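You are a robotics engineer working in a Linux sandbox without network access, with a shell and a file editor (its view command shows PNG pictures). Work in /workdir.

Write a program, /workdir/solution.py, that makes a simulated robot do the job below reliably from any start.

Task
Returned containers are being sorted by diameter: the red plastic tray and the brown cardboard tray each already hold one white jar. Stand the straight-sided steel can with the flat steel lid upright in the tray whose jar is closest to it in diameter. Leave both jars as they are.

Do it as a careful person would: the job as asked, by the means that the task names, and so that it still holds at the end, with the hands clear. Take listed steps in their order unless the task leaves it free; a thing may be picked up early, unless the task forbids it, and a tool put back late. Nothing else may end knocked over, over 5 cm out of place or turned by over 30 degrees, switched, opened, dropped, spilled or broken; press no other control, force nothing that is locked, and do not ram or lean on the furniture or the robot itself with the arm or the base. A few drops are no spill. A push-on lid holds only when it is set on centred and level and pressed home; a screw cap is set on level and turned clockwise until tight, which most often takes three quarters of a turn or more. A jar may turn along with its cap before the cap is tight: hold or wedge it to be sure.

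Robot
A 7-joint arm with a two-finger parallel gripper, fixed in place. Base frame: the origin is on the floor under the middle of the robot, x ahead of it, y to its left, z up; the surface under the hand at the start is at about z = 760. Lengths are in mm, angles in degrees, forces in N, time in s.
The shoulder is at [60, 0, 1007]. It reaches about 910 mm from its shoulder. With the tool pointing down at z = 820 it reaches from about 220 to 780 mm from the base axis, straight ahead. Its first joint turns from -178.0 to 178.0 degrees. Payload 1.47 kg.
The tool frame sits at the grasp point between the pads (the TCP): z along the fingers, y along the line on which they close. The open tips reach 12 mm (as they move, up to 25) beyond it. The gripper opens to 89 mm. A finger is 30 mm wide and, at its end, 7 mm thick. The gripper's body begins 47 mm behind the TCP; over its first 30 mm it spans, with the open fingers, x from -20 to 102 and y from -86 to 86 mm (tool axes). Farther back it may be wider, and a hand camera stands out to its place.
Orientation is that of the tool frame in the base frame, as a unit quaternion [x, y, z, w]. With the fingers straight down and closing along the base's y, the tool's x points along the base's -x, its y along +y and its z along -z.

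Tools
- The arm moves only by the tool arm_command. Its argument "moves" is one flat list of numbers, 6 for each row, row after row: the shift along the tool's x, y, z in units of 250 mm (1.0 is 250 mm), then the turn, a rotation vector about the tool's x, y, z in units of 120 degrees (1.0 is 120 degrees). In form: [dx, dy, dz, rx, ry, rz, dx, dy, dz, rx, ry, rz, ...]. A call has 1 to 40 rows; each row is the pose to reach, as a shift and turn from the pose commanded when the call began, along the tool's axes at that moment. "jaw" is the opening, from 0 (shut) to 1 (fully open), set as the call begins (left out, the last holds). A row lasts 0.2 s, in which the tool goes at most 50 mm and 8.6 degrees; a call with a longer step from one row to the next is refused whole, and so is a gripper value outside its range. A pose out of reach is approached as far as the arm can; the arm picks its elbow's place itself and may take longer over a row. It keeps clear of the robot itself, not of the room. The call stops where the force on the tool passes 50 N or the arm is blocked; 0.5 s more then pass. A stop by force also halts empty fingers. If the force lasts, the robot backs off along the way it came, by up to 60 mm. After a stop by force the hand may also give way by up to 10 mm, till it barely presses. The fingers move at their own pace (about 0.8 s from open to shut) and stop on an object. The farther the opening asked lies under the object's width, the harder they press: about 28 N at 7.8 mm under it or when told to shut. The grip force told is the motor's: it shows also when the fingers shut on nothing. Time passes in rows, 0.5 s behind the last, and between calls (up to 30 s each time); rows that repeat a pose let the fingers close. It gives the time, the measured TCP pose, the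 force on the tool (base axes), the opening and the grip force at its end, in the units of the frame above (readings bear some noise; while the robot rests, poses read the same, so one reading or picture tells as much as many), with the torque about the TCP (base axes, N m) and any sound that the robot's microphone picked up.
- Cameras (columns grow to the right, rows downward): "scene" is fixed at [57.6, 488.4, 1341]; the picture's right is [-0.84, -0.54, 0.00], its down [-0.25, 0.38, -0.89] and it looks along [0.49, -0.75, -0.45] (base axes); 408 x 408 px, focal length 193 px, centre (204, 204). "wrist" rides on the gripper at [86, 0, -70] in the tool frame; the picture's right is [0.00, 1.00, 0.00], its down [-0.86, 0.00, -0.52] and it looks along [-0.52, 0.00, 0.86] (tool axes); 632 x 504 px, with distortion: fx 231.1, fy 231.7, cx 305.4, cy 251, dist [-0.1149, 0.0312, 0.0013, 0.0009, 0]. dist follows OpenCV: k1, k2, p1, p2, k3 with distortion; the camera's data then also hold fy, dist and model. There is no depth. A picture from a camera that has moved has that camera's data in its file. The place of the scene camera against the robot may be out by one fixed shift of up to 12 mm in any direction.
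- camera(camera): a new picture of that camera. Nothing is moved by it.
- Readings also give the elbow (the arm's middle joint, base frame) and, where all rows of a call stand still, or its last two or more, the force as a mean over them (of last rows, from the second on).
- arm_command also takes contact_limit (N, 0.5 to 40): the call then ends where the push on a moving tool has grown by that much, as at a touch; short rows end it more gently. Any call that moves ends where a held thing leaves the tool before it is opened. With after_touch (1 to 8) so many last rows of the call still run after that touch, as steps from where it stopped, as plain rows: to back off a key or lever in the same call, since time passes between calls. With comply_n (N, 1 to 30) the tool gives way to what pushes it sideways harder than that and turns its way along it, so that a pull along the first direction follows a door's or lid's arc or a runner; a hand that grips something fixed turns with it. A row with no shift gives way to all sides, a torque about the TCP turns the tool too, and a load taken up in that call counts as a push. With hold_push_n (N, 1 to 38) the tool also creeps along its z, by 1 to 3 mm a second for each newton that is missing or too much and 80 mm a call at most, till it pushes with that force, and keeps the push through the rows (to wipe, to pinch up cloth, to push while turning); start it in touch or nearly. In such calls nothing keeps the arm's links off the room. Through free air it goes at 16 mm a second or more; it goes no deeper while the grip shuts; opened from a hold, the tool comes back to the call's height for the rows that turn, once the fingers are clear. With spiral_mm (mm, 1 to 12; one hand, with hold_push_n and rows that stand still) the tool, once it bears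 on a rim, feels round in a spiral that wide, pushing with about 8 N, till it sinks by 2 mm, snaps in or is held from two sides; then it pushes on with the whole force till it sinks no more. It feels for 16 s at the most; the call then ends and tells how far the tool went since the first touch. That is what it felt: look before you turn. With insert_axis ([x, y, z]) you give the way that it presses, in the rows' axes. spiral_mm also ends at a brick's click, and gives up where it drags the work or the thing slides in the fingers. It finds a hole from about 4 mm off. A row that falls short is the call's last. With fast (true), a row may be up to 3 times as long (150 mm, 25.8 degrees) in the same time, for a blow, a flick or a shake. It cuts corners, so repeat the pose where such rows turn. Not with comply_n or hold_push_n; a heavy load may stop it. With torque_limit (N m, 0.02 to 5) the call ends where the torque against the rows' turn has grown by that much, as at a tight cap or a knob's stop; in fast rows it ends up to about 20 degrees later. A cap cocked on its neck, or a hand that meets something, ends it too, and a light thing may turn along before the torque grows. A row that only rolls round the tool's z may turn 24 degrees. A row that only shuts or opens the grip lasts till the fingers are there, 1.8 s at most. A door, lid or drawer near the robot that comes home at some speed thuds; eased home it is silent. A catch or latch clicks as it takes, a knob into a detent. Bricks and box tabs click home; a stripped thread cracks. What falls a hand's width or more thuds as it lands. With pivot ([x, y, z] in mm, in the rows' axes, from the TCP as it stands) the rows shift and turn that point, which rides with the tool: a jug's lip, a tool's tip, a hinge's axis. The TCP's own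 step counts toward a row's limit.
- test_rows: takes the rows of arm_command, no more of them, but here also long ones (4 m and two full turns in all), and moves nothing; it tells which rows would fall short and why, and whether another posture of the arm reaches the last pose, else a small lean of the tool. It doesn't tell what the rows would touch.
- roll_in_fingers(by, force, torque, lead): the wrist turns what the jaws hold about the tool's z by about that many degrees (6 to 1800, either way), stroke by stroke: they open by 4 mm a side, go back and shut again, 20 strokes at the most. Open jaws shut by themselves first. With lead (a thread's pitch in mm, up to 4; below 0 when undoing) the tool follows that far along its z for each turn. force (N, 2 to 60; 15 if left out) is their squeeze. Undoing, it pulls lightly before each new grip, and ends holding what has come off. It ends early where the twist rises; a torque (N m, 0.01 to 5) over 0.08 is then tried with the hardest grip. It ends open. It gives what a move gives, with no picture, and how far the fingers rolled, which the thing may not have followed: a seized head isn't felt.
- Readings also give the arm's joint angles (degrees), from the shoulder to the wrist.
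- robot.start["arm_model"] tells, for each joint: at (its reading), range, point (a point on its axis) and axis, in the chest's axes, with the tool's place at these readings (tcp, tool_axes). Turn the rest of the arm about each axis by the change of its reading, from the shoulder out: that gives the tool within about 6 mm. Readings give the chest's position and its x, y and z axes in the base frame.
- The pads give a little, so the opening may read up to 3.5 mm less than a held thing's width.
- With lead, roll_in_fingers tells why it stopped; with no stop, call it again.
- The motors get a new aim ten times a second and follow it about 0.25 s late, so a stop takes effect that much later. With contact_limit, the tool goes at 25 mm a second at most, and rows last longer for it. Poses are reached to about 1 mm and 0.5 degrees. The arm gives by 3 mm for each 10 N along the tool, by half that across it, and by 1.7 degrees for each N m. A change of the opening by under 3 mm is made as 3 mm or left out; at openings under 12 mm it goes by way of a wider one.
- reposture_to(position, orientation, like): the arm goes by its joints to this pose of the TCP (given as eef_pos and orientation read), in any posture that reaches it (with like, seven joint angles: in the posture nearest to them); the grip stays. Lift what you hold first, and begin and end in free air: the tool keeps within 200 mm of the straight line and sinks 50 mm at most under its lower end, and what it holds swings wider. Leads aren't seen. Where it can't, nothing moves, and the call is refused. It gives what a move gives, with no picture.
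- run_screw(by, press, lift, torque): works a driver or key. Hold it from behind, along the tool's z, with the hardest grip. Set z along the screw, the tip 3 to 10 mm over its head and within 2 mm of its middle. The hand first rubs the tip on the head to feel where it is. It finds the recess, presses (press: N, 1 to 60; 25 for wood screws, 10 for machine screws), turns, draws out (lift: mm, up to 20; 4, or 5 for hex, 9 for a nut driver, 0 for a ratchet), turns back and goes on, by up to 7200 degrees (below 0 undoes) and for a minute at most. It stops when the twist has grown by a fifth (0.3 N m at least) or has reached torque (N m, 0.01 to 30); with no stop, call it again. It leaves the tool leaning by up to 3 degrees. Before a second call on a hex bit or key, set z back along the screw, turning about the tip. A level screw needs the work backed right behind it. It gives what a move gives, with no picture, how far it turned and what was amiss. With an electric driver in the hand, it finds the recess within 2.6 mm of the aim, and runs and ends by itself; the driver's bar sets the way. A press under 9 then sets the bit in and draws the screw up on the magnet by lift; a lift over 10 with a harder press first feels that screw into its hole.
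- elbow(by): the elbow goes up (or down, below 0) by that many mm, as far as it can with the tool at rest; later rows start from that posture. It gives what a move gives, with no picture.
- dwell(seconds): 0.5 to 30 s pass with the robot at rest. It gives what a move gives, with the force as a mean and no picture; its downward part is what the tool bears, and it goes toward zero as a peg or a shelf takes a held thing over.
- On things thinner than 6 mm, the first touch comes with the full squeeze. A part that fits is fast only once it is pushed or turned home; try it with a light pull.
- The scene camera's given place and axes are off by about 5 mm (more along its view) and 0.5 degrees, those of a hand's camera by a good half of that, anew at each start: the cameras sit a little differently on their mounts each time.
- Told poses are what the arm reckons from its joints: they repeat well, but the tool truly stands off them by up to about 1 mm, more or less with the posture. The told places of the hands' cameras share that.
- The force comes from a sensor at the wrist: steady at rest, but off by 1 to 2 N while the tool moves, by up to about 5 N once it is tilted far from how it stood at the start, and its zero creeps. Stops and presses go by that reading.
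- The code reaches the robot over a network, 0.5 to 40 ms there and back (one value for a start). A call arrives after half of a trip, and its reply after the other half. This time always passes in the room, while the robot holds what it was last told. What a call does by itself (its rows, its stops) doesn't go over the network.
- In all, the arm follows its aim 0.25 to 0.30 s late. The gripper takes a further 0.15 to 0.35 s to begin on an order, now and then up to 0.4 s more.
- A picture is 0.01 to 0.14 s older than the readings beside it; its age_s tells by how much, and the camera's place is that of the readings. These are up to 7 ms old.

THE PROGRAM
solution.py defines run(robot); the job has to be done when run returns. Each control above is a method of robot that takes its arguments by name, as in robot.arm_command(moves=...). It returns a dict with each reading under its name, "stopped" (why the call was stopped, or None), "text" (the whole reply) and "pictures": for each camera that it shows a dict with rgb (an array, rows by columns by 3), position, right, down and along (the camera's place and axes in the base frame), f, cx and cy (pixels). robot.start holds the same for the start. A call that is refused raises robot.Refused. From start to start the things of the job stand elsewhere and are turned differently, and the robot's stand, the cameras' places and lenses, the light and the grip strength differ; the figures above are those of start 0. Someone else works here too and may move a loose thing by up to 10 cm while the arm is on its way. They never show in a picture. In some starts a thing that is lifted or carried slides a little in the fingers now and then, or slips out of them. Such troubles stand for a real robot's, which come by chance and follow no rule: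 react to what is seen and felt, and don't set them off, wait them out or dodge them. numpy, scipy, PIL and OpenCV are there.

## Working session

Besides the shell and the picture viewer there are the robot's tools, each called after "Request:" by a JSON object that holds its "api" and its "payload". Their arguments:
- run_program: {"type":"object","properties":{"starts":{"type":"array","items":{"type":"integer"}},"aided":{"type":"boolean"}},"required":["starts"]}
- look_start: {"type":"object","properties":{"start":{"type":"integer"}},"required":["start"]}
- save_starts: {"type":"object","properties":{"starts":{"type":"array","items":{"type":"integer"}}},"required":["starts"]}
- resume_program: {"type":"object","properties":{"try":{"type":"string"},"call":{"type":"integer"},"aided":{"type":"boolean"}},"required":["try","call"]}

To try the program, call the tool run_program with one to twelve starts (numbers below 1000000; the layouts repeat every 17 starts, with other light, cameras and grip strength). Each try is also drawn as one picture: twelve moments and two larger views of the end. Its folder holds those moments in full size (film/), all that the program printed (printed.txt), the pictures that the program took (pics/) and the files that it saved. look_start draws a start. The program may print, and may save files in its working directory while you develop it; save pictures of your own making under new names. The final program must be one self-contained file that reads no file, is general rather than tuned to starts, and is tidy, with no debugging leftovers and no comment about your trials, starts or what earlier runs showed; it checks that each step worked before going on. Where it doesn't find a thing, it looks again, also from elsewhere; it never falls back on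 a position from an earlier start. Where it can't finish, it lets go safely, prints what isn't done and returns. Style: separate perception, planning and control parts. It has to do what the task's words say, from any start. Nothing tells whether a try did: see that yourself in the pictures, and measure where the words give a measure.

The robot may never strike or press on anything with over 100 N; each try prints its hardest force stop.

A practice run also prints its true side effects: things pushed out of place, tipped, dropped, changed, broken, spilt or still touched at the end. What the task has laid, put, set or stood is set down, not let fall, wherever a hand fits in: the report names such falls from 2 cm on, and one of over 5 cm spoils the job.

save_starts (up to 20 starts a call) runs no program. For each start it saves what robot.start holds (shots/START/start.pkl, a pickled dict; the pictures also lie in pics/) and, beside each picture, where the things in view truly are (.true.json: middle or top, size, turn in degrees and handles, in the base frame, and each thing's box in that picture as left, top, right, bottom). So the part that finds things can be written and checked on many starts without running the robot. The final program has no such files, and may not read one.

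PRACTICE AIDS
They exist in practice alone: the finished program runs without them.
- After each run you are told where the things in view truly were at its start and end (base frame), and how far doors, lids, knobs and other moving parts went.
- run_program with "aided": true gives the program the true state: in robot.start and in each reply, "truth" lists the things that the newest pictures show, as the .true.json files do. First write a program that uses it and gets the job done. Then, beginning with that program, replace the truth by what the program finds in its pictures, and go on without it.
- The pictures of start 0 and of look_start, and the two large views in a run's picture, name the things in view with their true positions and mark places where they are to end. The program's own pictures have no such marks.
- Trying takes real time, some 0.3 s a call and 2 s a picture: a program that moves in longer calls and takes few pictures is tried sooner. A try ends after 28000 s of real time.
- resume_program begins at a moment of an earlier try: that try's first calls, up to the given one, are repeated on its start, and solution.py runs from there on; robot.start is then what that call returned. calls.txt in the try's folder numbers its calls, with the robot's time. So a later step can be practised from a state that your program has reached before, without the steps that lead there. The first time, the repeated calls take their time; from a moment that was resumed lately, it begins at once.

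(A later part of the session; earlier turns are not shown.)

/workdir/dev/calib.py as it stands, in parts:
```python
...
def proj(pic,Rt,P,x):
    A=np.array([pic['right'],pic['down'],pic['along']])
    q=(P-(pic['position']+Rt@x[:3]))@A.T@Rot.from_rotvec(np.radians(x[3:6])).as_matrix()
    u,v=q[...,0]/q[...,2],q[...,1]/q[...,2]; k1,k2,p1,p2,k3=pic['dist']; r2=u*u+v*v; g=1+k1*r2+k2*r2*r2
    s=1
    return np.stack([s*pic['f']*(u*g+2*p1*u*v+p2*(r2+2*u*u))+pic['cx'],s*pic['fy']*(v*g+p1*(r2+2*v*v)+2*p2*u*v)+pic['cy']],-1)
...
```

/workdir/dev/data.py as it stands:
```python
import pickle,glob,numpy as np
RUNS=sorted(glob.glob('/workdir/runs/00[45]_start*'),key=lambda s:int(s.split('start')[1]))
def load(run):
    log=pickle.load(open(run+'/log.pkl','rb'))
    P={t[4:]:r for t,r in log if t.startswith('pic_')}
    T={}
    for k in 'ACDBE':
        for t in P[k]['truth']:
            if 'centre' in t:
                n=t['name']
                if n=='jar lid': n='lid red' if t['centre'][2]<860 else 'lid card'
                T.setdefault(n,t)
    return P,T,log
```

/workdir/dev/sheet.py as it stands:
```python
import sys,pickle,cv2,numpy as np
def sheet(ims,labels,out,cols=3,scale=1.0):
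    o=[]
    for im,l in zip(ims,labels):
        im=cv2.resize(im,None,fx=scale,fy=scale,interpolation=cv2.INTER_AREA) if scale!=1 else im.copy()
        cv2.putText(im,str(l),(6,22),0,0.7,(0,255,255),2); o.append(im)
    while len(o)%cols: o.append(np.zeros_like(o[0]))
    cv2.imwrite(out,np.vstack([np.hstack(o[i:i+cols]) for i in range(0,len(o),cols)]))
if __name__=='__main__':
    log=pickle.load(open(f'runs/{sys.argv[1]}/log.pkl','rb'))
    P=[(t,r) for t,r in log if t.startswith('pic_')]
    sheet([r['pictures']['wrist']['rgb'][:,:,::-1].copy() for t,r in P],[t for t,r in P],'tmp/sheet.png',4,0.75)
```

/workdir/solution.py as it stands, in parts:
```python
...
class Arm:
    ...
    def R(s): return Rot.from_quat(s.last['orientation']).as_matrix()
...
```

```bash
cd /workdir/dev; cat > p0_head.py <<'E'
"""Stand the steel can in the tray whose jar is closest to it in diameter.

Lengths are in mm, angles in degrees, forces in N; places are in the base frame.
The parts are: geometry, perception, planning, control, and the job that joins them.
"""
from dataclasses import dataclass, replace

import cv2
import numpy as np
from scipy.ndimage import gaussian_filter1d, maximum_filter
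from scipy.optimize import least_squares
from scipy.spatial.transform import Rotation

TABLE_Z = 760.0
WORK_AREA = ((180.0, -480.0), (1020.0, 480.0))   # x, y corners of the searched part of the table
UP = np.array([0.0, 0.0, 1.0])

MAX_OPENING = 89.0
CAMERA_AT = np.array([86.0, 0.0, -70.0])         # wrist camera in the tool frame
CAMERA_PITCH = 31.0                              # tool lean at which that camera looks straight down
WALL = 5.0                                       # thickness of a tray's floor and walls


class Trouble(Exception):
    """The job cannot be carried on; the message says what is missing."""


# ------------------------------------------------------------------ geometry

def heading(angle):
    return np.array([np.cos(np.radians(angle)), np.sin(np.radians(angle))])


def bearing(vector):
    return float(np.degrees(np.arctan2(vector[1], vector[0])))


def wrap(angle, period=360.0):
    return (angle + period / 2) % period - period / 2


def at_height(xy, z):
    xy = np.asarray(xy, float)[..., :2]
    return np.concatenate([xy, np.broadcast_to(z, xy.shape[:-1])[..., None]], -1)


def length(vectors):
    return np.linalg.norm(vectors, axis=-1)


def tool_frame(azimuth, lean):
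    """Tool axes (columns): fingers leaning from straight down toward the azimuth, camera on that side."""
    turn = Rotation.from_euler("yz", [-lean, azimuth], degrees=True).as_matrix()
    return turn @ np.diag([1.0, -1.0, -1.0])


@dataclass
class Container:
    """An upright can or jar: the middle of its lid's top, the lid's radius and the body's."""
    top: np.ndarray
    lid_radius: float
    radius: float = 0.0

    @property
    def xy(self):
        return self.top[:2]

    @property
    def outer_radius(self):
        return max(self.radius, self.lid_radius)

    def distance(self, points):
        side = np.maximum(length(points[..., :2] - self.xy) - self.outer_radius, 0)
        return np.hypot(side, np.maximum(points[..., 2] - self.top[2], 0))


@dataclass
class Tray:
    """An open box, given by the outer edge of its rim."""
    name: str
    xy: np.ndarray
    yaw: float
    half: np.ndarray
    rim_z: float
    jar: Container = None

    @property
    def axes(self):
        return np.array([heading(self.yaw), heading(self.yaw + 90)])

    def outside_by(self, points):
        """Horizontal distance beyond the rim's outer edge, below zero within it."""
        over = np.abs((points[..., :2] - self.xy) @ self.axes.T) - self.half
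        return length(np.maximum(over, 0)) + np.minimum(over.max(-1), 0)

    def distance(self, points):
        """Distance to the nearest wall or the jar."""
        side = np.maximum(np.abs(self.outside_by(points) + WALL / 2) - WALL / 2, 0)
        to_wall = np.hypot(side, np.maximum(points[..., 2] - self.rim_z, 0))
        return np.minimum(to_wall, self.jar.distance(points))


E
cat > p1_perc.py <<'E'
# ---------------------------------------------------------------- perception

TRAY_HUES = {"red tray": (-15.0, 12.0), "cardboard tray": (20.0, 42.0)}
CELL = 2.0                                       # size of a cell in maps of the table


def box_corners(xs, ys, zs):
    return np.array([[x, y, z] for x in xs for y in ys for z in zs], float)


def grid_over(low, high):
    xs, ys = (np.arange(a, b + CELL, CELL) for a, b in zip(low, high))
    return np.stack(np.meshgrid(xs, ys, indexing="ij"), -1)


def grid_around(xy, reach):
    return grid_over(np.asarray(xy) - reach, np.asarray(xy) + reach)


class View:
    """A white-balanced wrist picture with the pose it was taken from."""

    def __init__(self, picture, tcp, frame, opening, mount_error):
        self.picture, self.tcp, self.frame, self.opening = picture, tcp, frame, opening
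        self.axes = np.array([picture["right"], picture["down"], picture["along"]])
        rgb = cv2.GaussianBlur(picture["rgb"].astype(np.float32), (0, 0), 0.8)
        brightest, darkest = rgb.max(2), rgb.min(2)
        pale = (darkest > 0.7 * brightest) & (brightest > np.percentile(brightest, 60))
        unclipped = pale & (brightest < 250)
        white = np.median(rgb[unclipped if unclipped.any() else brightest >= 0], axis=0)
        rgb = np.clip(rgb * (0.75 / white), 0, 1).astype(np.float32)
        self.lab = cv2.cvtColor(rgb, cv2.COLOR_RGB2Lab)
        self.hsv = cv2.cvtColor(rgb, cv2.COLOR_RGB2HSV)
        self.remount(mount_error)

    def remount(self, mount_error):
        """Correct the camera's told place (tool axes) and mask what the hand hides."""
        self.origin = self.picture["position"] + self.frame @ mount_error
        self.open_view = np.zeros(self.lab.shape[:2], np.uint8)
        self.open_view[3:-3, 3:-3] = 1
        pad = self.opening / 2
        self.hide(self.from_tool(box_corners((30, 10), (-60, -30, 0, 30, 60), (-46,))))
        for side in (1, -1):
            finger = box_corners((-15, 18), (pad - 2, pad + 10), (10 + (MAX_OPENING - self.opening) / 3, -22))
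            knuckle = box_corners((-15, 18), (pad - 2, pad + 19), (-16, -40))
            link = box_corners((-15, 22), (pad, pad + 22), (-25, -55))
            for part in (finger, knuckle, link):
                self.hide(self.from_tool(part * [1, side, 1]))

    def from_tool(self, points):
        return self.tcp + points @ self.frame.T

    def hide(self, points):
        """Leave out the pixels within the outline of these points."""
        pixels = np.clip(self.project(points), -4000, 4000).astype(np.int32)
        cv2.fillConvexPoly(self.open_view, cv2.convexHull(pixels), 0)

    def project(self, points):
        lens = self.picture
        q = (points - self.origin) @ self.axes.T
        depth = np.maximum(q[..., 2], 1.0)
        u, v = np.clip(q[..., 0] / depth, -2.5, 2.5), np.clip(q[..., 1] / depth, -2.5, 2.5)
        k1, k2, p1, p2, k3 = lens.get("dist", np.zeros(5))
        r2 = u * u + v * v
        gain = 1 + r2 * (k1 + r2 * (k2 + r2 * k3))
        column = lens["f"] * (u * gain + 2 * p1 * u * v + p2 * (r2 + 2 * u * u)) + lens["cx"]
        row = lens.get("fy", lens["f"]) * (v * gain + p1 * (r2 + 2 * v * v) + 2 * p2 * u * v) + lens["cy"]
        return np.stack([column, row], -1)

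    def sample(self, image, points):
        """The image's values at a 2-D array of points, and whether each is in sight."""
        pixels = self.project(points).astype(np.float32)
        return (cv2.remap(image, pixels, None, cv2.INTER_LINEAR),
                cv2.remap(self.open_view, pixels, None, cv2.INTER_NEAREST) > 0)

    def pixel_size(self, point):
        return length(point - self.origin) / self.picture["f"]

    def slant(self, point):
        """Angle from the vertical at which the point is seen."""
        return np.degrees(np.arctan2(length(point[:2] - self.origin[:2]), self.origin[2] - point[2]))

    def chroma(self):
        return length(self.lab[..., 1:])

    def tray_colour(self, name):
        """How strongly each pixel has that tray's colour, from 0 to 1."""
        low, high = TRAY_HUES[name]
        hue = wrap(self.hsv[..., 0])
        in_hue = np.clip((hue - low) / 6 + 1, 0, 1) * np.clip((high - hue) / 6 + 1, 0, 1)
        vivid = np.clip((self.hsv[..., 1] - 0.25) / 0.25, 0, 1)
        return (in_hue * vivid * np.clip((self.chroma() - 6) / 12, 0, 1)).astype(np.float32)


def peak_offsets(strength, offsets):
    """For each row of an edge profile: where its peak lies, and how high it is."""
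    strength = gaussian_filter1d(strength, 1.5, axis=1)
    return offsets[strength.argmax(1)], strength.max(1)


def finger_edges(opening):
    """Points on the pads' outline as the wrist camera sees it, and its direction there (tool frame)."""
    pad, front, back, tip, thick = opening / 2, 16.4, -12.4, 8.1, 7.1
    lines = (((front, pad + 2, tip), (front, pad + thick - 2, tip), 4),
             ((front - 5, pad, tip), (back + 5, pad, tip), 8),
             ((back, pad, tip - 5), (back, pad, tip - 24), 8),
             ((front, pad + thick, tip - 2), (front, pad + thick, tip - 10), 4))
    points = np.vstack([np.linspace(a, b, n) for a, b, n in lines])
    ways = np.vstack([np.tile(np.subtract(b, a) / length(np.subtract(b, a)), (n, 1)) for a, b, n in lines])
    return np.vstack([points, points * [1, -1, 1]]), np.vstack([ways, ways * [1, -1, 1]])


def find_mount_error(views):
    """How far the camera sits off its told place, from where the open fingers show in its pictures."""
    still_dark = np.max([view.picture["rgb"].max(2) for view in views], 0).astype(np.float32)
    still_dark = cv2.GaussianBlur(np.minimum(still_dark, 110), (0, 0), 0.7)
    view = views[0]
    view.remount(np.zeros(3))
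    points, ways = finger_edges(view.opening)
    error = np.zeros(3)

    def pixels(shift):
        return view.project(view.from_tool(points - shift))

    normals = (pixels(-ways) - pixels(error))[:, ::-1] * [1, -1]
    normals /= length(normals)[:, None]
    for reach in (18, 10, 5, 3):
        offsets = np.arange(-reach, reach + 0.1, 0.25)
        probes = (pixels(error)[:, None] + normals[:, None] * offsets[:, None]).astype(np.float32)
        profile = cv2.remap(still_dark, probes, None, cv2.INTER_LINEAR)
        found, _ = peak_offsets(np.abs(np.gradient(profile, axis=1)), offsets)
        edges = pixels(error) + normals * found[:, None]
        fit = least_squares(lambda shift: ((pixels(shift) - edges) * normals).sum(1),
                            error, loss="soft_l1", f_scale=0.5)
        error = fit.x
    return error if np.median(np.abs(fit.fun)) < 1 and length(error) < 20 else None


def slide_along_rays(points, origins, z):
    """Where the rays from the origins through the points meet the height z."""
    share = (z - origins[:, 2]) / (points[:, 2] - origins[:, 2])
    return origins[:, :2] + share[:, None] * (points - origins)[:, :2]


def edge_field(view, grid, z):
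    """Edge directions on the plane at height z, as complex numbers of doubled angle, and where it is seen."""
    lab, seen = view.sample(view.lab, at_height(grid, z))
    seen = cv2.erode(seen.astype(np.uint8), np.ones((5, 5), np.uint8))
    lab = cv2.GaussianBlur(lab, (0, 0), 0.7)
    slope = cv2.Sobel(lab, cv2.CV_32F, 0, 1, scale=1 / 8) + 1j * cv2.Sobel(lab, cv2.CV_32F, 1, 0, scale=1 / 8)
    return seen * (slope ** 2).sum(2) / ((np.abs(slope) ** 2).sum(2) + 0.5), seen


def find_discs(views, grid, heights, radii, least=0.35):
    """Level circles that show in the views, as (score, Container), the clearest first."""
    size = int(max(radii) / CELL) + 4
    offset = CELL * (np.arange(-size, size + 1)[:, None] + 1j * np.arange(-size, size + 1))
    rings = [np.exp(-0.5 * ((np.abs(offset) - radius) / 1.3) ** 2) for radius in radii]
    turn = np.exp(2j * np.angle(offset))

    def correlate(image, kernel):
        return cv2.filter2D(image.astype(np.float32), -1, kernel.astype(np.float32),
                            borderType=cv2.BORDER_CONSTANT)

    best = np.zeros(grid.shape[:2])
    shape = np.zeros(grid.shape)
    for z in heights:
        field, seen = (sum(parts) for parts in zip(*(edge_field(view, grid, z) for view in views)))
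        for radius, ring in zip(radii, rings):
            ring = ring / ring.sum()
            votes = correlate(field.real, ring * turn.real) + correlate(field.imag, ring * turn.imag)
            score = votes / np.maximum(correlate(seen, ring), min(len(views), 2) * 0.7)
            shape[score > best] = z, radius
            best = np.maximum(best, score)
    peaks = np.argwhere((best == maximum_filter(best, 21)) & (best > least))
    found = [(best[i, j], Container(at_height(grid[i, j], shape[i, j, 0]), shape[i, j, 1])) for i, j in peaks]
    return sorted(found, key=lambda pair: -pair[0])


def fit_lid(views, guess, free="xyzr"):
    """Fit the free values of a lid's circle to the edges near it; None if they do not bear it out."""
    normals = at_height(heading(np.arange(0, 360, 5)).T, 0.0)
    values = np.append(guess.top, guess.lid_radius)
    which = np.array([key in free for key in "xyzr"])
    for reach in (4.0, 2.5, 2.0):
        offsets = np.arange(-reach, reach + 0.1, 0.2)
        points, origins, slack = [], [], []
        for view in views:
            lab, seen = view.sample(view.lab, values[:3] + normals[:, None] * (values[3] + offsets)[:, None])
            seen = seen.all(1)
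            found, _ = peak_offsets(length(np.gradient(lab, axis=1)), offsets)
            points.append((values[:3] + normals * (values[3] + found)[:, None])[seen])
            origins.append(np.tile(view.origin, (seen.sum(), 1)))
            slack.append(np.full(seen.sum(), 0.4 + 0.4 * view.pixel_size(values[:3])))
        points, origins, slack = np.vstack(points), np.vstack(origins), np.concatenate(slack)
        if len(points) < 24:
            return None

        def misfit(trial):
            values[which] = trial
            return (length(slide_along_rays(points, origins, values[2]) - values[:2]) - values[3]) / slack

        rest = misfit(least_squares(misfit, values[which], loss="cauchy").x)
    if np.mean(np.abs(rest) < 1) < 0.6:
        return None
    return replace(guess, top=values[:3], lid_radius=values[3])


def body_radius(views, container):
    """The radius of the body under a lid, from its two sides in slanted views; None without such a view."""
    radii = np.arange(container.lid_radius - 12, container.lid_radius + 25, 0.25)
    heights = np.arange(TABLE_Z + 15, container.top[2] - 18, 2.0)
    votes = np.zeros(len(radii))
    for view in views:
        if len(heights) == 0 or not 20 < view.slant(container.top) < 50:
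            continue
        away = container.xy - view.origin[:2]
        spread = np.degrees(np.arcsin(np.minimum(radii / length(away), 1)))
        for side in (1, -1):
            outline = container.xy + radii[:, None] * heading(bearing(away) + side * (90 + spread)).T
            lab, seen = view.sample(view.lab, np.array([at_height(outline, z) for z in heights]))
            slope = gaussian_filter1d(lab[..., 0], 2, axis=1, order=1) * seen.all(1)[:, None]
            slope = np.abs(gaussian_filter1d(slope, 4, axis=0))
            votes += (slope / (slope.max(1, keepdims=True) + 0.1)).sum(0)
    return float(radii[votes.argmax()]) if votes.max() > 10 else None


def lid_colour(views, container):
    """Lightness and chroma of a lid in the steepest view that shows it; None if none does."""
    patch = at_height(grid_around(container.xy, container.lid_radius / 2), container.top[2])
    for view in sorted(views, key=lambda v: v.slant(container.top)):
        lab, seen = view.sample(view.lab, patch)
        if seen.mean() > 0.5:
            colour = np.median(lab[seen], axis=0)
            return colour[0], length(colour[1:])
    return None


def looks_like_steel(views, container):
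    colour = lid_colour(views, container)
    return colour is not None and colour[0] > 35 and colour[1] < 7


def find_can_lids(views, grid):
    """Grey discs at a can's height that the fingers can span, the likeliest first."""
    discs = find_discs(views, grid, TABLE_Z + np.arange(75, 150, 8), np.arange(30, MAX_OPENING / 2, 3), least=0.25)
    return [disc for _, disc in discs if looks_like_steel(views, disc)]


def measure_can(views, guess):
    """The can near the guess, if the views show a steel lid on a body about as wide; else None."""
    for disc in find_can_lids(views, grid_around(guess.xy, 170))[:3]:
        can = fit_lid(views, disc)
        if can is None or not looks_like_steel(views, can):
            continue
        can.radius = body_radius(views, can)
        if can.radius is not None and -2 < can.lid_radius - can.radius < 7:
            return can
    return None


def track_lid(view, known, reach):
    """A known container's present place within reach of its last one, from one view; None if not seen."""
    grid = grid_around(known.xy, reach + known.lid_radius)
    for _, disc in find_discs([view], grid, [known.top[2]], [known.lid_radius], least=0.3)[:3]:
        found = fit_lid([view], replace(known, top=disc.top), free="xy")
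        if found is not None:
            return found
    return None


def find_trays(views, name):
    """Rough rectangles of that tray's colour and of a tray's size, the fullest first."""
    grid = grid_over(*WORK_AREA)
    z = TABLE_Z + 80
    colour, seen = zip(*(view.sample(view.tray_colour(name), at_height(grid, z)) for view in views))
    mask = (np.where(seen, colour, 1).min(0) > 0.5) & np.any(seen, 0)
    mask = cv2.morphologyEx(mask.astype(np.uint8), cv2.MORPH_CLOSE, np.ones((5, 5), np.uint8))
    mask = cv2.morphologyEx(mask, cv2.MORPH_OPEN, np.ones((5, 5), np.uint8))
    found = []
    for contour in cv2.findContours(mask, cv2.RETR_EXTERNAL, cv2.CHAIN_APPROX_SIMPLE)[0]:
        middle, size, angle = cv2.minAreaRect(grid[contour[:, 0, 1], contour[:, 0, 0]].astype(np.float32))
        if min(size) > 100 and max(size) < 400:
            filled = cv2.contourArea(contour) * CELL ** 2 / np.prod(size)
            found.append((filled, Tray(name, np.array(middle), angle, np.array(size) / 2, z)))
    return [tray for filled, tray in sorted(found, key=lambda pair: -pair[0]) if filled > 0.4]


def fit_tray(views, guess, resize=True, reaches=(30, 15, 6, 4)):
    """Fit a tray's rim to where its colour ends; None if the views do not bear it out."""
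    sides = np.repeat([[1, 0], [-1, 0], [0, 1], [0, -1]], 20, axis=0)
    on_rim = sides + sides[:, ::-1] * np.tile(np.linspace(-0.85, 0.85, 20), 4)[:, None]
    colours = [view.tray_colour(guess.name) for view in views]

    def tray_from(values):
        tray = replace(guess, xy=values[:2], yaw=values[2])
        return replace(tray, half=values[3:5], rim_z=values[5]) if resize else tray

    values = np.array([*guess.xy, guess.yaw, *guess.half, guess.rim_z])[:6 if resize else 3]
    for reach in reaches:
        tray = tray_from(values)
        rim = at_height(tray.xy + (on_rim * tray.half) @ tray.axes, tray.rim_z)
        normals = at_height(sides @ tray.axes, 0.0)
        offsets = np.arange(-reach, reach + 0.1, 0.4)
        points, origins, which, looked_at = [], [], [], 0
        for view, colour in zip(views, colours):
            profile, seen = view.sample(colour, rim[:, None] + normals[:, None] * offsets[:, None])
            found, drop = peak_offsets(-np.gradient(profile, offsets, axis=1), offsets)
            # Only where the wall's outer face is turned away is the rim the tray's outline.
            usable = seen.all(1) & (((rim - view.origin) * normals).sum(1) > 0)
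            looked_at += usable.sum()
            usable &= drop > 0.08
            points.append((rim + normals * found[:, None])[usable])
            origins.append(np.tile(view.origin, (usable.sum(), 1)))
            which.append(sides[usable])
        points, origins, which = np.vstack(points), np.vstack(origins), np.vstack(which)
        if len(points) < 15 or len(np.unique(which, axis=0)) < (4 if resize else 2):
            return None
        start = values

        def misfit(trial):
            t = tray_from(trial)
            local = (slide_along_rays(points, origins, t.rim_z) - t.xy) @ t.axes.T
            return np.append((local * which).sum(1) - np.abs(which) @ t.half, 0.02 * (trial - start))

        fit = least_squares(misfit, values, loss="cauchy", f_scale=reach / 4)
        values = fit.x
    return tray_from(values) if np.sum(np.abs(fit.fun[:len(points)]) < 2) > 0.6 * looked_at else None


def measure_jar(views, tray):
    """The jar in a tray: a lid that is not steel on a pale body. None if there is none."""
    grid = grid_around(tray.xy, tray.half.max() + 20)
    for _, disc in find_discs(views, grid, TABLE_Z + np.arange(55, 170, 6), np.arange(20, 56, 2.5))[:5]:
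        if tray.outside_by(disc.xy) > -disc.lid_radius or looks_like_steel(views, disc):
            continue
        jar = fit_lid(views, disc)
        if jar is not None:
            jar.radius = body_radius(views, jar)
            if jar.radius is not None:
                return jar
    return None


E
cat > ev.py <<'E'
import time
exec(open('/workdir/dev/p0_head.py').read()+open('/workdir/dev/p1_perc.py').read())
from data import *
np.set_printoptions(precision=1,suppress=True,linewidth=190)
def mk(r,e=np.zeros(3)):
    rd=r['reading']; return View(r['pictures']['wrist'],np.array(rd['eef_pos']),Rotation.from_quat(rd['orientation']).as_matrix(),rd['gripper_width'],e)
def views(P):
    e=find_mount_error([mk(P[k]) for k in 'ACD'])
    return {k:mk(P[k],e) for k in P},e
E
cat > t1.py <<'E'
from ev import *
from sheet import sheet
P,T,log=load(RUNS[3]); V,e=views(P); ims=[];L=[]
for k in('D','B','K'):
    v=V[k]; im=v.picture['rgb'][:,:,::-1].copy(); im[v.open_view==0]//=2; im[v.open_view==0,2]+=100; ims+=[im,cv2.cvtColor((v.tray_colour('cardboard tray')*255).astype(np.uint8),cv2.COLOR_GRAY2BGR)]; L+=[k,k]
sheet(ims[::2]+ims[1::2],L,'../tmp/sheet.png',3,0.7)
for r in RUNS:
    P,T,log=load(r); V,e=views(P); t0=time.time(); o=[r.split('_')[-1]]
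    for name,tn,jn,ks in(('red tray','reject tray','lid red','ACD'),('cardboard tray','card tray','lid card','DBE')):
        c=find_trays([V['A'],V['D']],name); vs=[V[k] for k in ks]
        t=fit_tray(vs,c[0]) if c else None
        if t is None: o+=[len(c),'NOFIT']; continue
        j=measure_jar(vs,t)
        o+=[len(c),np.r_[t.xy-T[tn]['centre'][:2],wrap(t.yaw-T[tn]['yaw'],90),np.sort(t.half)*2,t.rim_z],None if j is None else np.r_[j.xy-T[jn]['centre'][:2],j.top[2],j.radius*2]]
    print(*o,round(time.time()-t0,1))
E
python3 t1.py
```

```text
start0 1 NOFIT 1 [ -0.5   1.9   0.2 157.1 256.  859.9] [ -0.2   0.6 882.   72.6] 1.7
start1 1 [  1.4   1.3  -0.1 238.5 257.1 822.2] [  0.4   1.3 866.3  90.1] 1 NOFIT 1.7
start2 1 NOFIT 0 NOFIT 0.1
start3 1 [  3.3  -1.2   0.2 239.1 257.5 823.4] [  2.2  -1.9 864.5  90.1] 1 [  3.6   0.2   0.7 158.  263.3 857.5] None 3.1
start4 1 NOFIT 1 [-48.3   7.5   0.1 157.4 158.8 860.1] None 1.2
start5 1 NOFIT 1 [-49.9  -6.2  -0.3 153.1 157.3 859.8] None 1.2
start6 1 [  3.1   0.   -0.3 240.  258.7 820.5] [  1.2  -0.1 864.1  89.8] 1 [  1.9  -1.2  -0.3 156.1 255.1 861.9] [  1.   -1.8 884.6  72.7] 3.1
start7 1 [  0.8  -0.5   0.2 241.2 258.4 822.7] [  1.4  -0.5 864.5  71.9] 1 NOFIT 1.7
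start8 1 NOFIT 1 [  1.4   0.5  -0.6 156.9 255.8 861.7] [  1.   -0.3 884.6  72.7] 1.6
start26 1 [  1.7   0.    0.4 240.3 257.5 822.2] [  0.9  -1.2 865.1  90.5] 1 NOFIT 1.6
start27 1 [  1.1   2.2   0.1 242.2 259.8 819.5] [  2.3   2.9 865.8  88.8] 1 [-49.   -6.3   0.1 154.2 156.  861.6] None 2.6
start28 1 NOFIT 1 NOFIT 0.2
start29 1 NOFIT 1 [  1.9   2.    0.2 157.3 259.2 860.5] [  0.2   2.1 882.8  72.7] 1.6
start30 1 [  0.3   2.    0.2 240.7 257.2 821.7] [  1.2   1.8 865.4  89.4] 1 [  1.8   0.2   0.2 155.4 259.1 860.9] [ -0.7  -0.5 878.4  72.9] 3.1
start31 1 [ -0.1   1.8   0.1 239.9 257.6 822.4] [  1.1   3.2 867.8  88.2] 0 NOFIT 1.6
start32 1 [  2.2  -2.    0.3 241.6 258.5 822.8] [  3.6   0.7 869.   88.4] 1 NOFIT 1.6
start33 1 [  0.2   0.8   0.1 238.8 256.2 825.6] None 1 NOFIT 1.7
```

View /workdir/tmp/sheet.png

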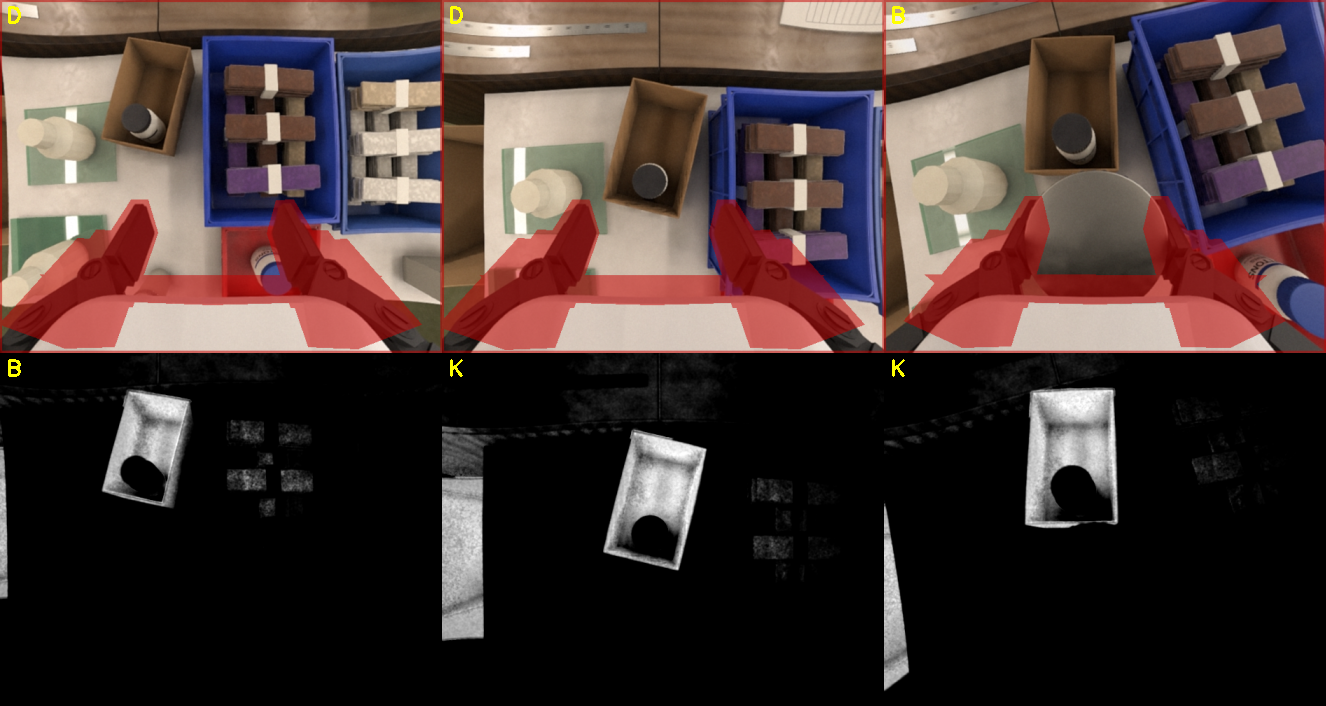

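```bash
cd /workdir/dev; python3 - <<'E'
import pickle,numpy as np
np.set_printoptions(precision=0,suppress=True)
def ray(i,u,v):
    p=pickle.load(open(f'../shots/{i}/start.pkl','rb'))['pictures']['scene']
    return p['position'],p['along']+p['right']*(u/1.5-p['cx'])/p['f']+p['down']*(v/1.5-p['cy'])/p['f']
for i,u,v,u0,v0 in((0,497,592,428,472),(3,493,456,436,388),(7,391,376,352,312),(8,451,279,393,242),(9,163,381,222,405),(13,468,520,390,445),(14,537,520,456,420)):
    o,d=ray(i,u0,v0); o2,d2=ray(i,u,v); print(i,o+d*(745-o[2])/d[2],o2+d2*(745-o2[2])/d2[2])
from data import *
for r in RUNS[::4]:
    P,T,log=load(r); E=np.array([x['elbow'] for t,x in log if 'elbow' in x]); print(E.min(0),E.max(0))
E
```

```text
0 [ 52.  17. 745.] [-81. 160. 745.]
3 [ 51. -13. 745.] [-103.  149.  745.]
7 [ 64.  10. 745.] [-98. 183. 745.]
8 [ 48.  -4. 745.] [-110.  165.  745.]
9 [ 54.  23. 745.] [-97. 178. 745.]
13 [ 53.  13. 745.] [-115.  167.  745.]
14 [ 37.  -3. 745.] [-100.  152.  745.]
[-143.    1. 1191.] [ 292.   53. 1305.]
[-144.    1. 1218.] [ 212.   50. 1305.]
[-143.  -10. 1183.] [ 294.   57. 1305.]
[-144.    1. 1074.] [ 346.   62. 1305.]
[-143.    1. 1196.] [ 290.   50. 1305.]
```

```bash
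cd /workdir/dev; python3 - <<'E'
import pickle,numpy as np,cv2
from scipy.spatial.transform import Rotation as Rot
ims=[]
for i in (12,16,2,11):
    s=pickle.load(open(f'../shots/{i}/start.pkl','rb')); p=s['pictures']['scene']; R=Rot.from_quat(s['orientation']).as_matrix()
    def pr(q):
        d=np.array(s['eef_pos'])+R@q-p['position']; return np.array([d@p['right'],d@p['down']])/(d@p['along'])*p['f']+[p['cx'],p['cy']]
    c=pr([0,0,-90]); k=4; x0,y0=int(c[0]-55),int(c[1]-65); im=cv2.resize(cv2.copyMakeBorder(p['rgb'][:,:,::-1],60,60,60,60,0)[y0+60:y0+190,x0+60:x0+170],None,fx=k,fy=k,interpolation=cv2.INTER_CUBIC)
    for x in range(-100,101,20):
        for z in range(0,-201,-20):
            u=((pr([x,0,z])-[x0,y0]+.5)*k).astype(int); cv2.circle(im,tuple(u.tolist()),2,(0,0,255) if x==0 or z%100==0 else (0,200,0),-1)
    ims.append(im)
cv2.imwrite('../tmp/sheet.png',np.hstack(ims))
E
```

```text
(no output)
```

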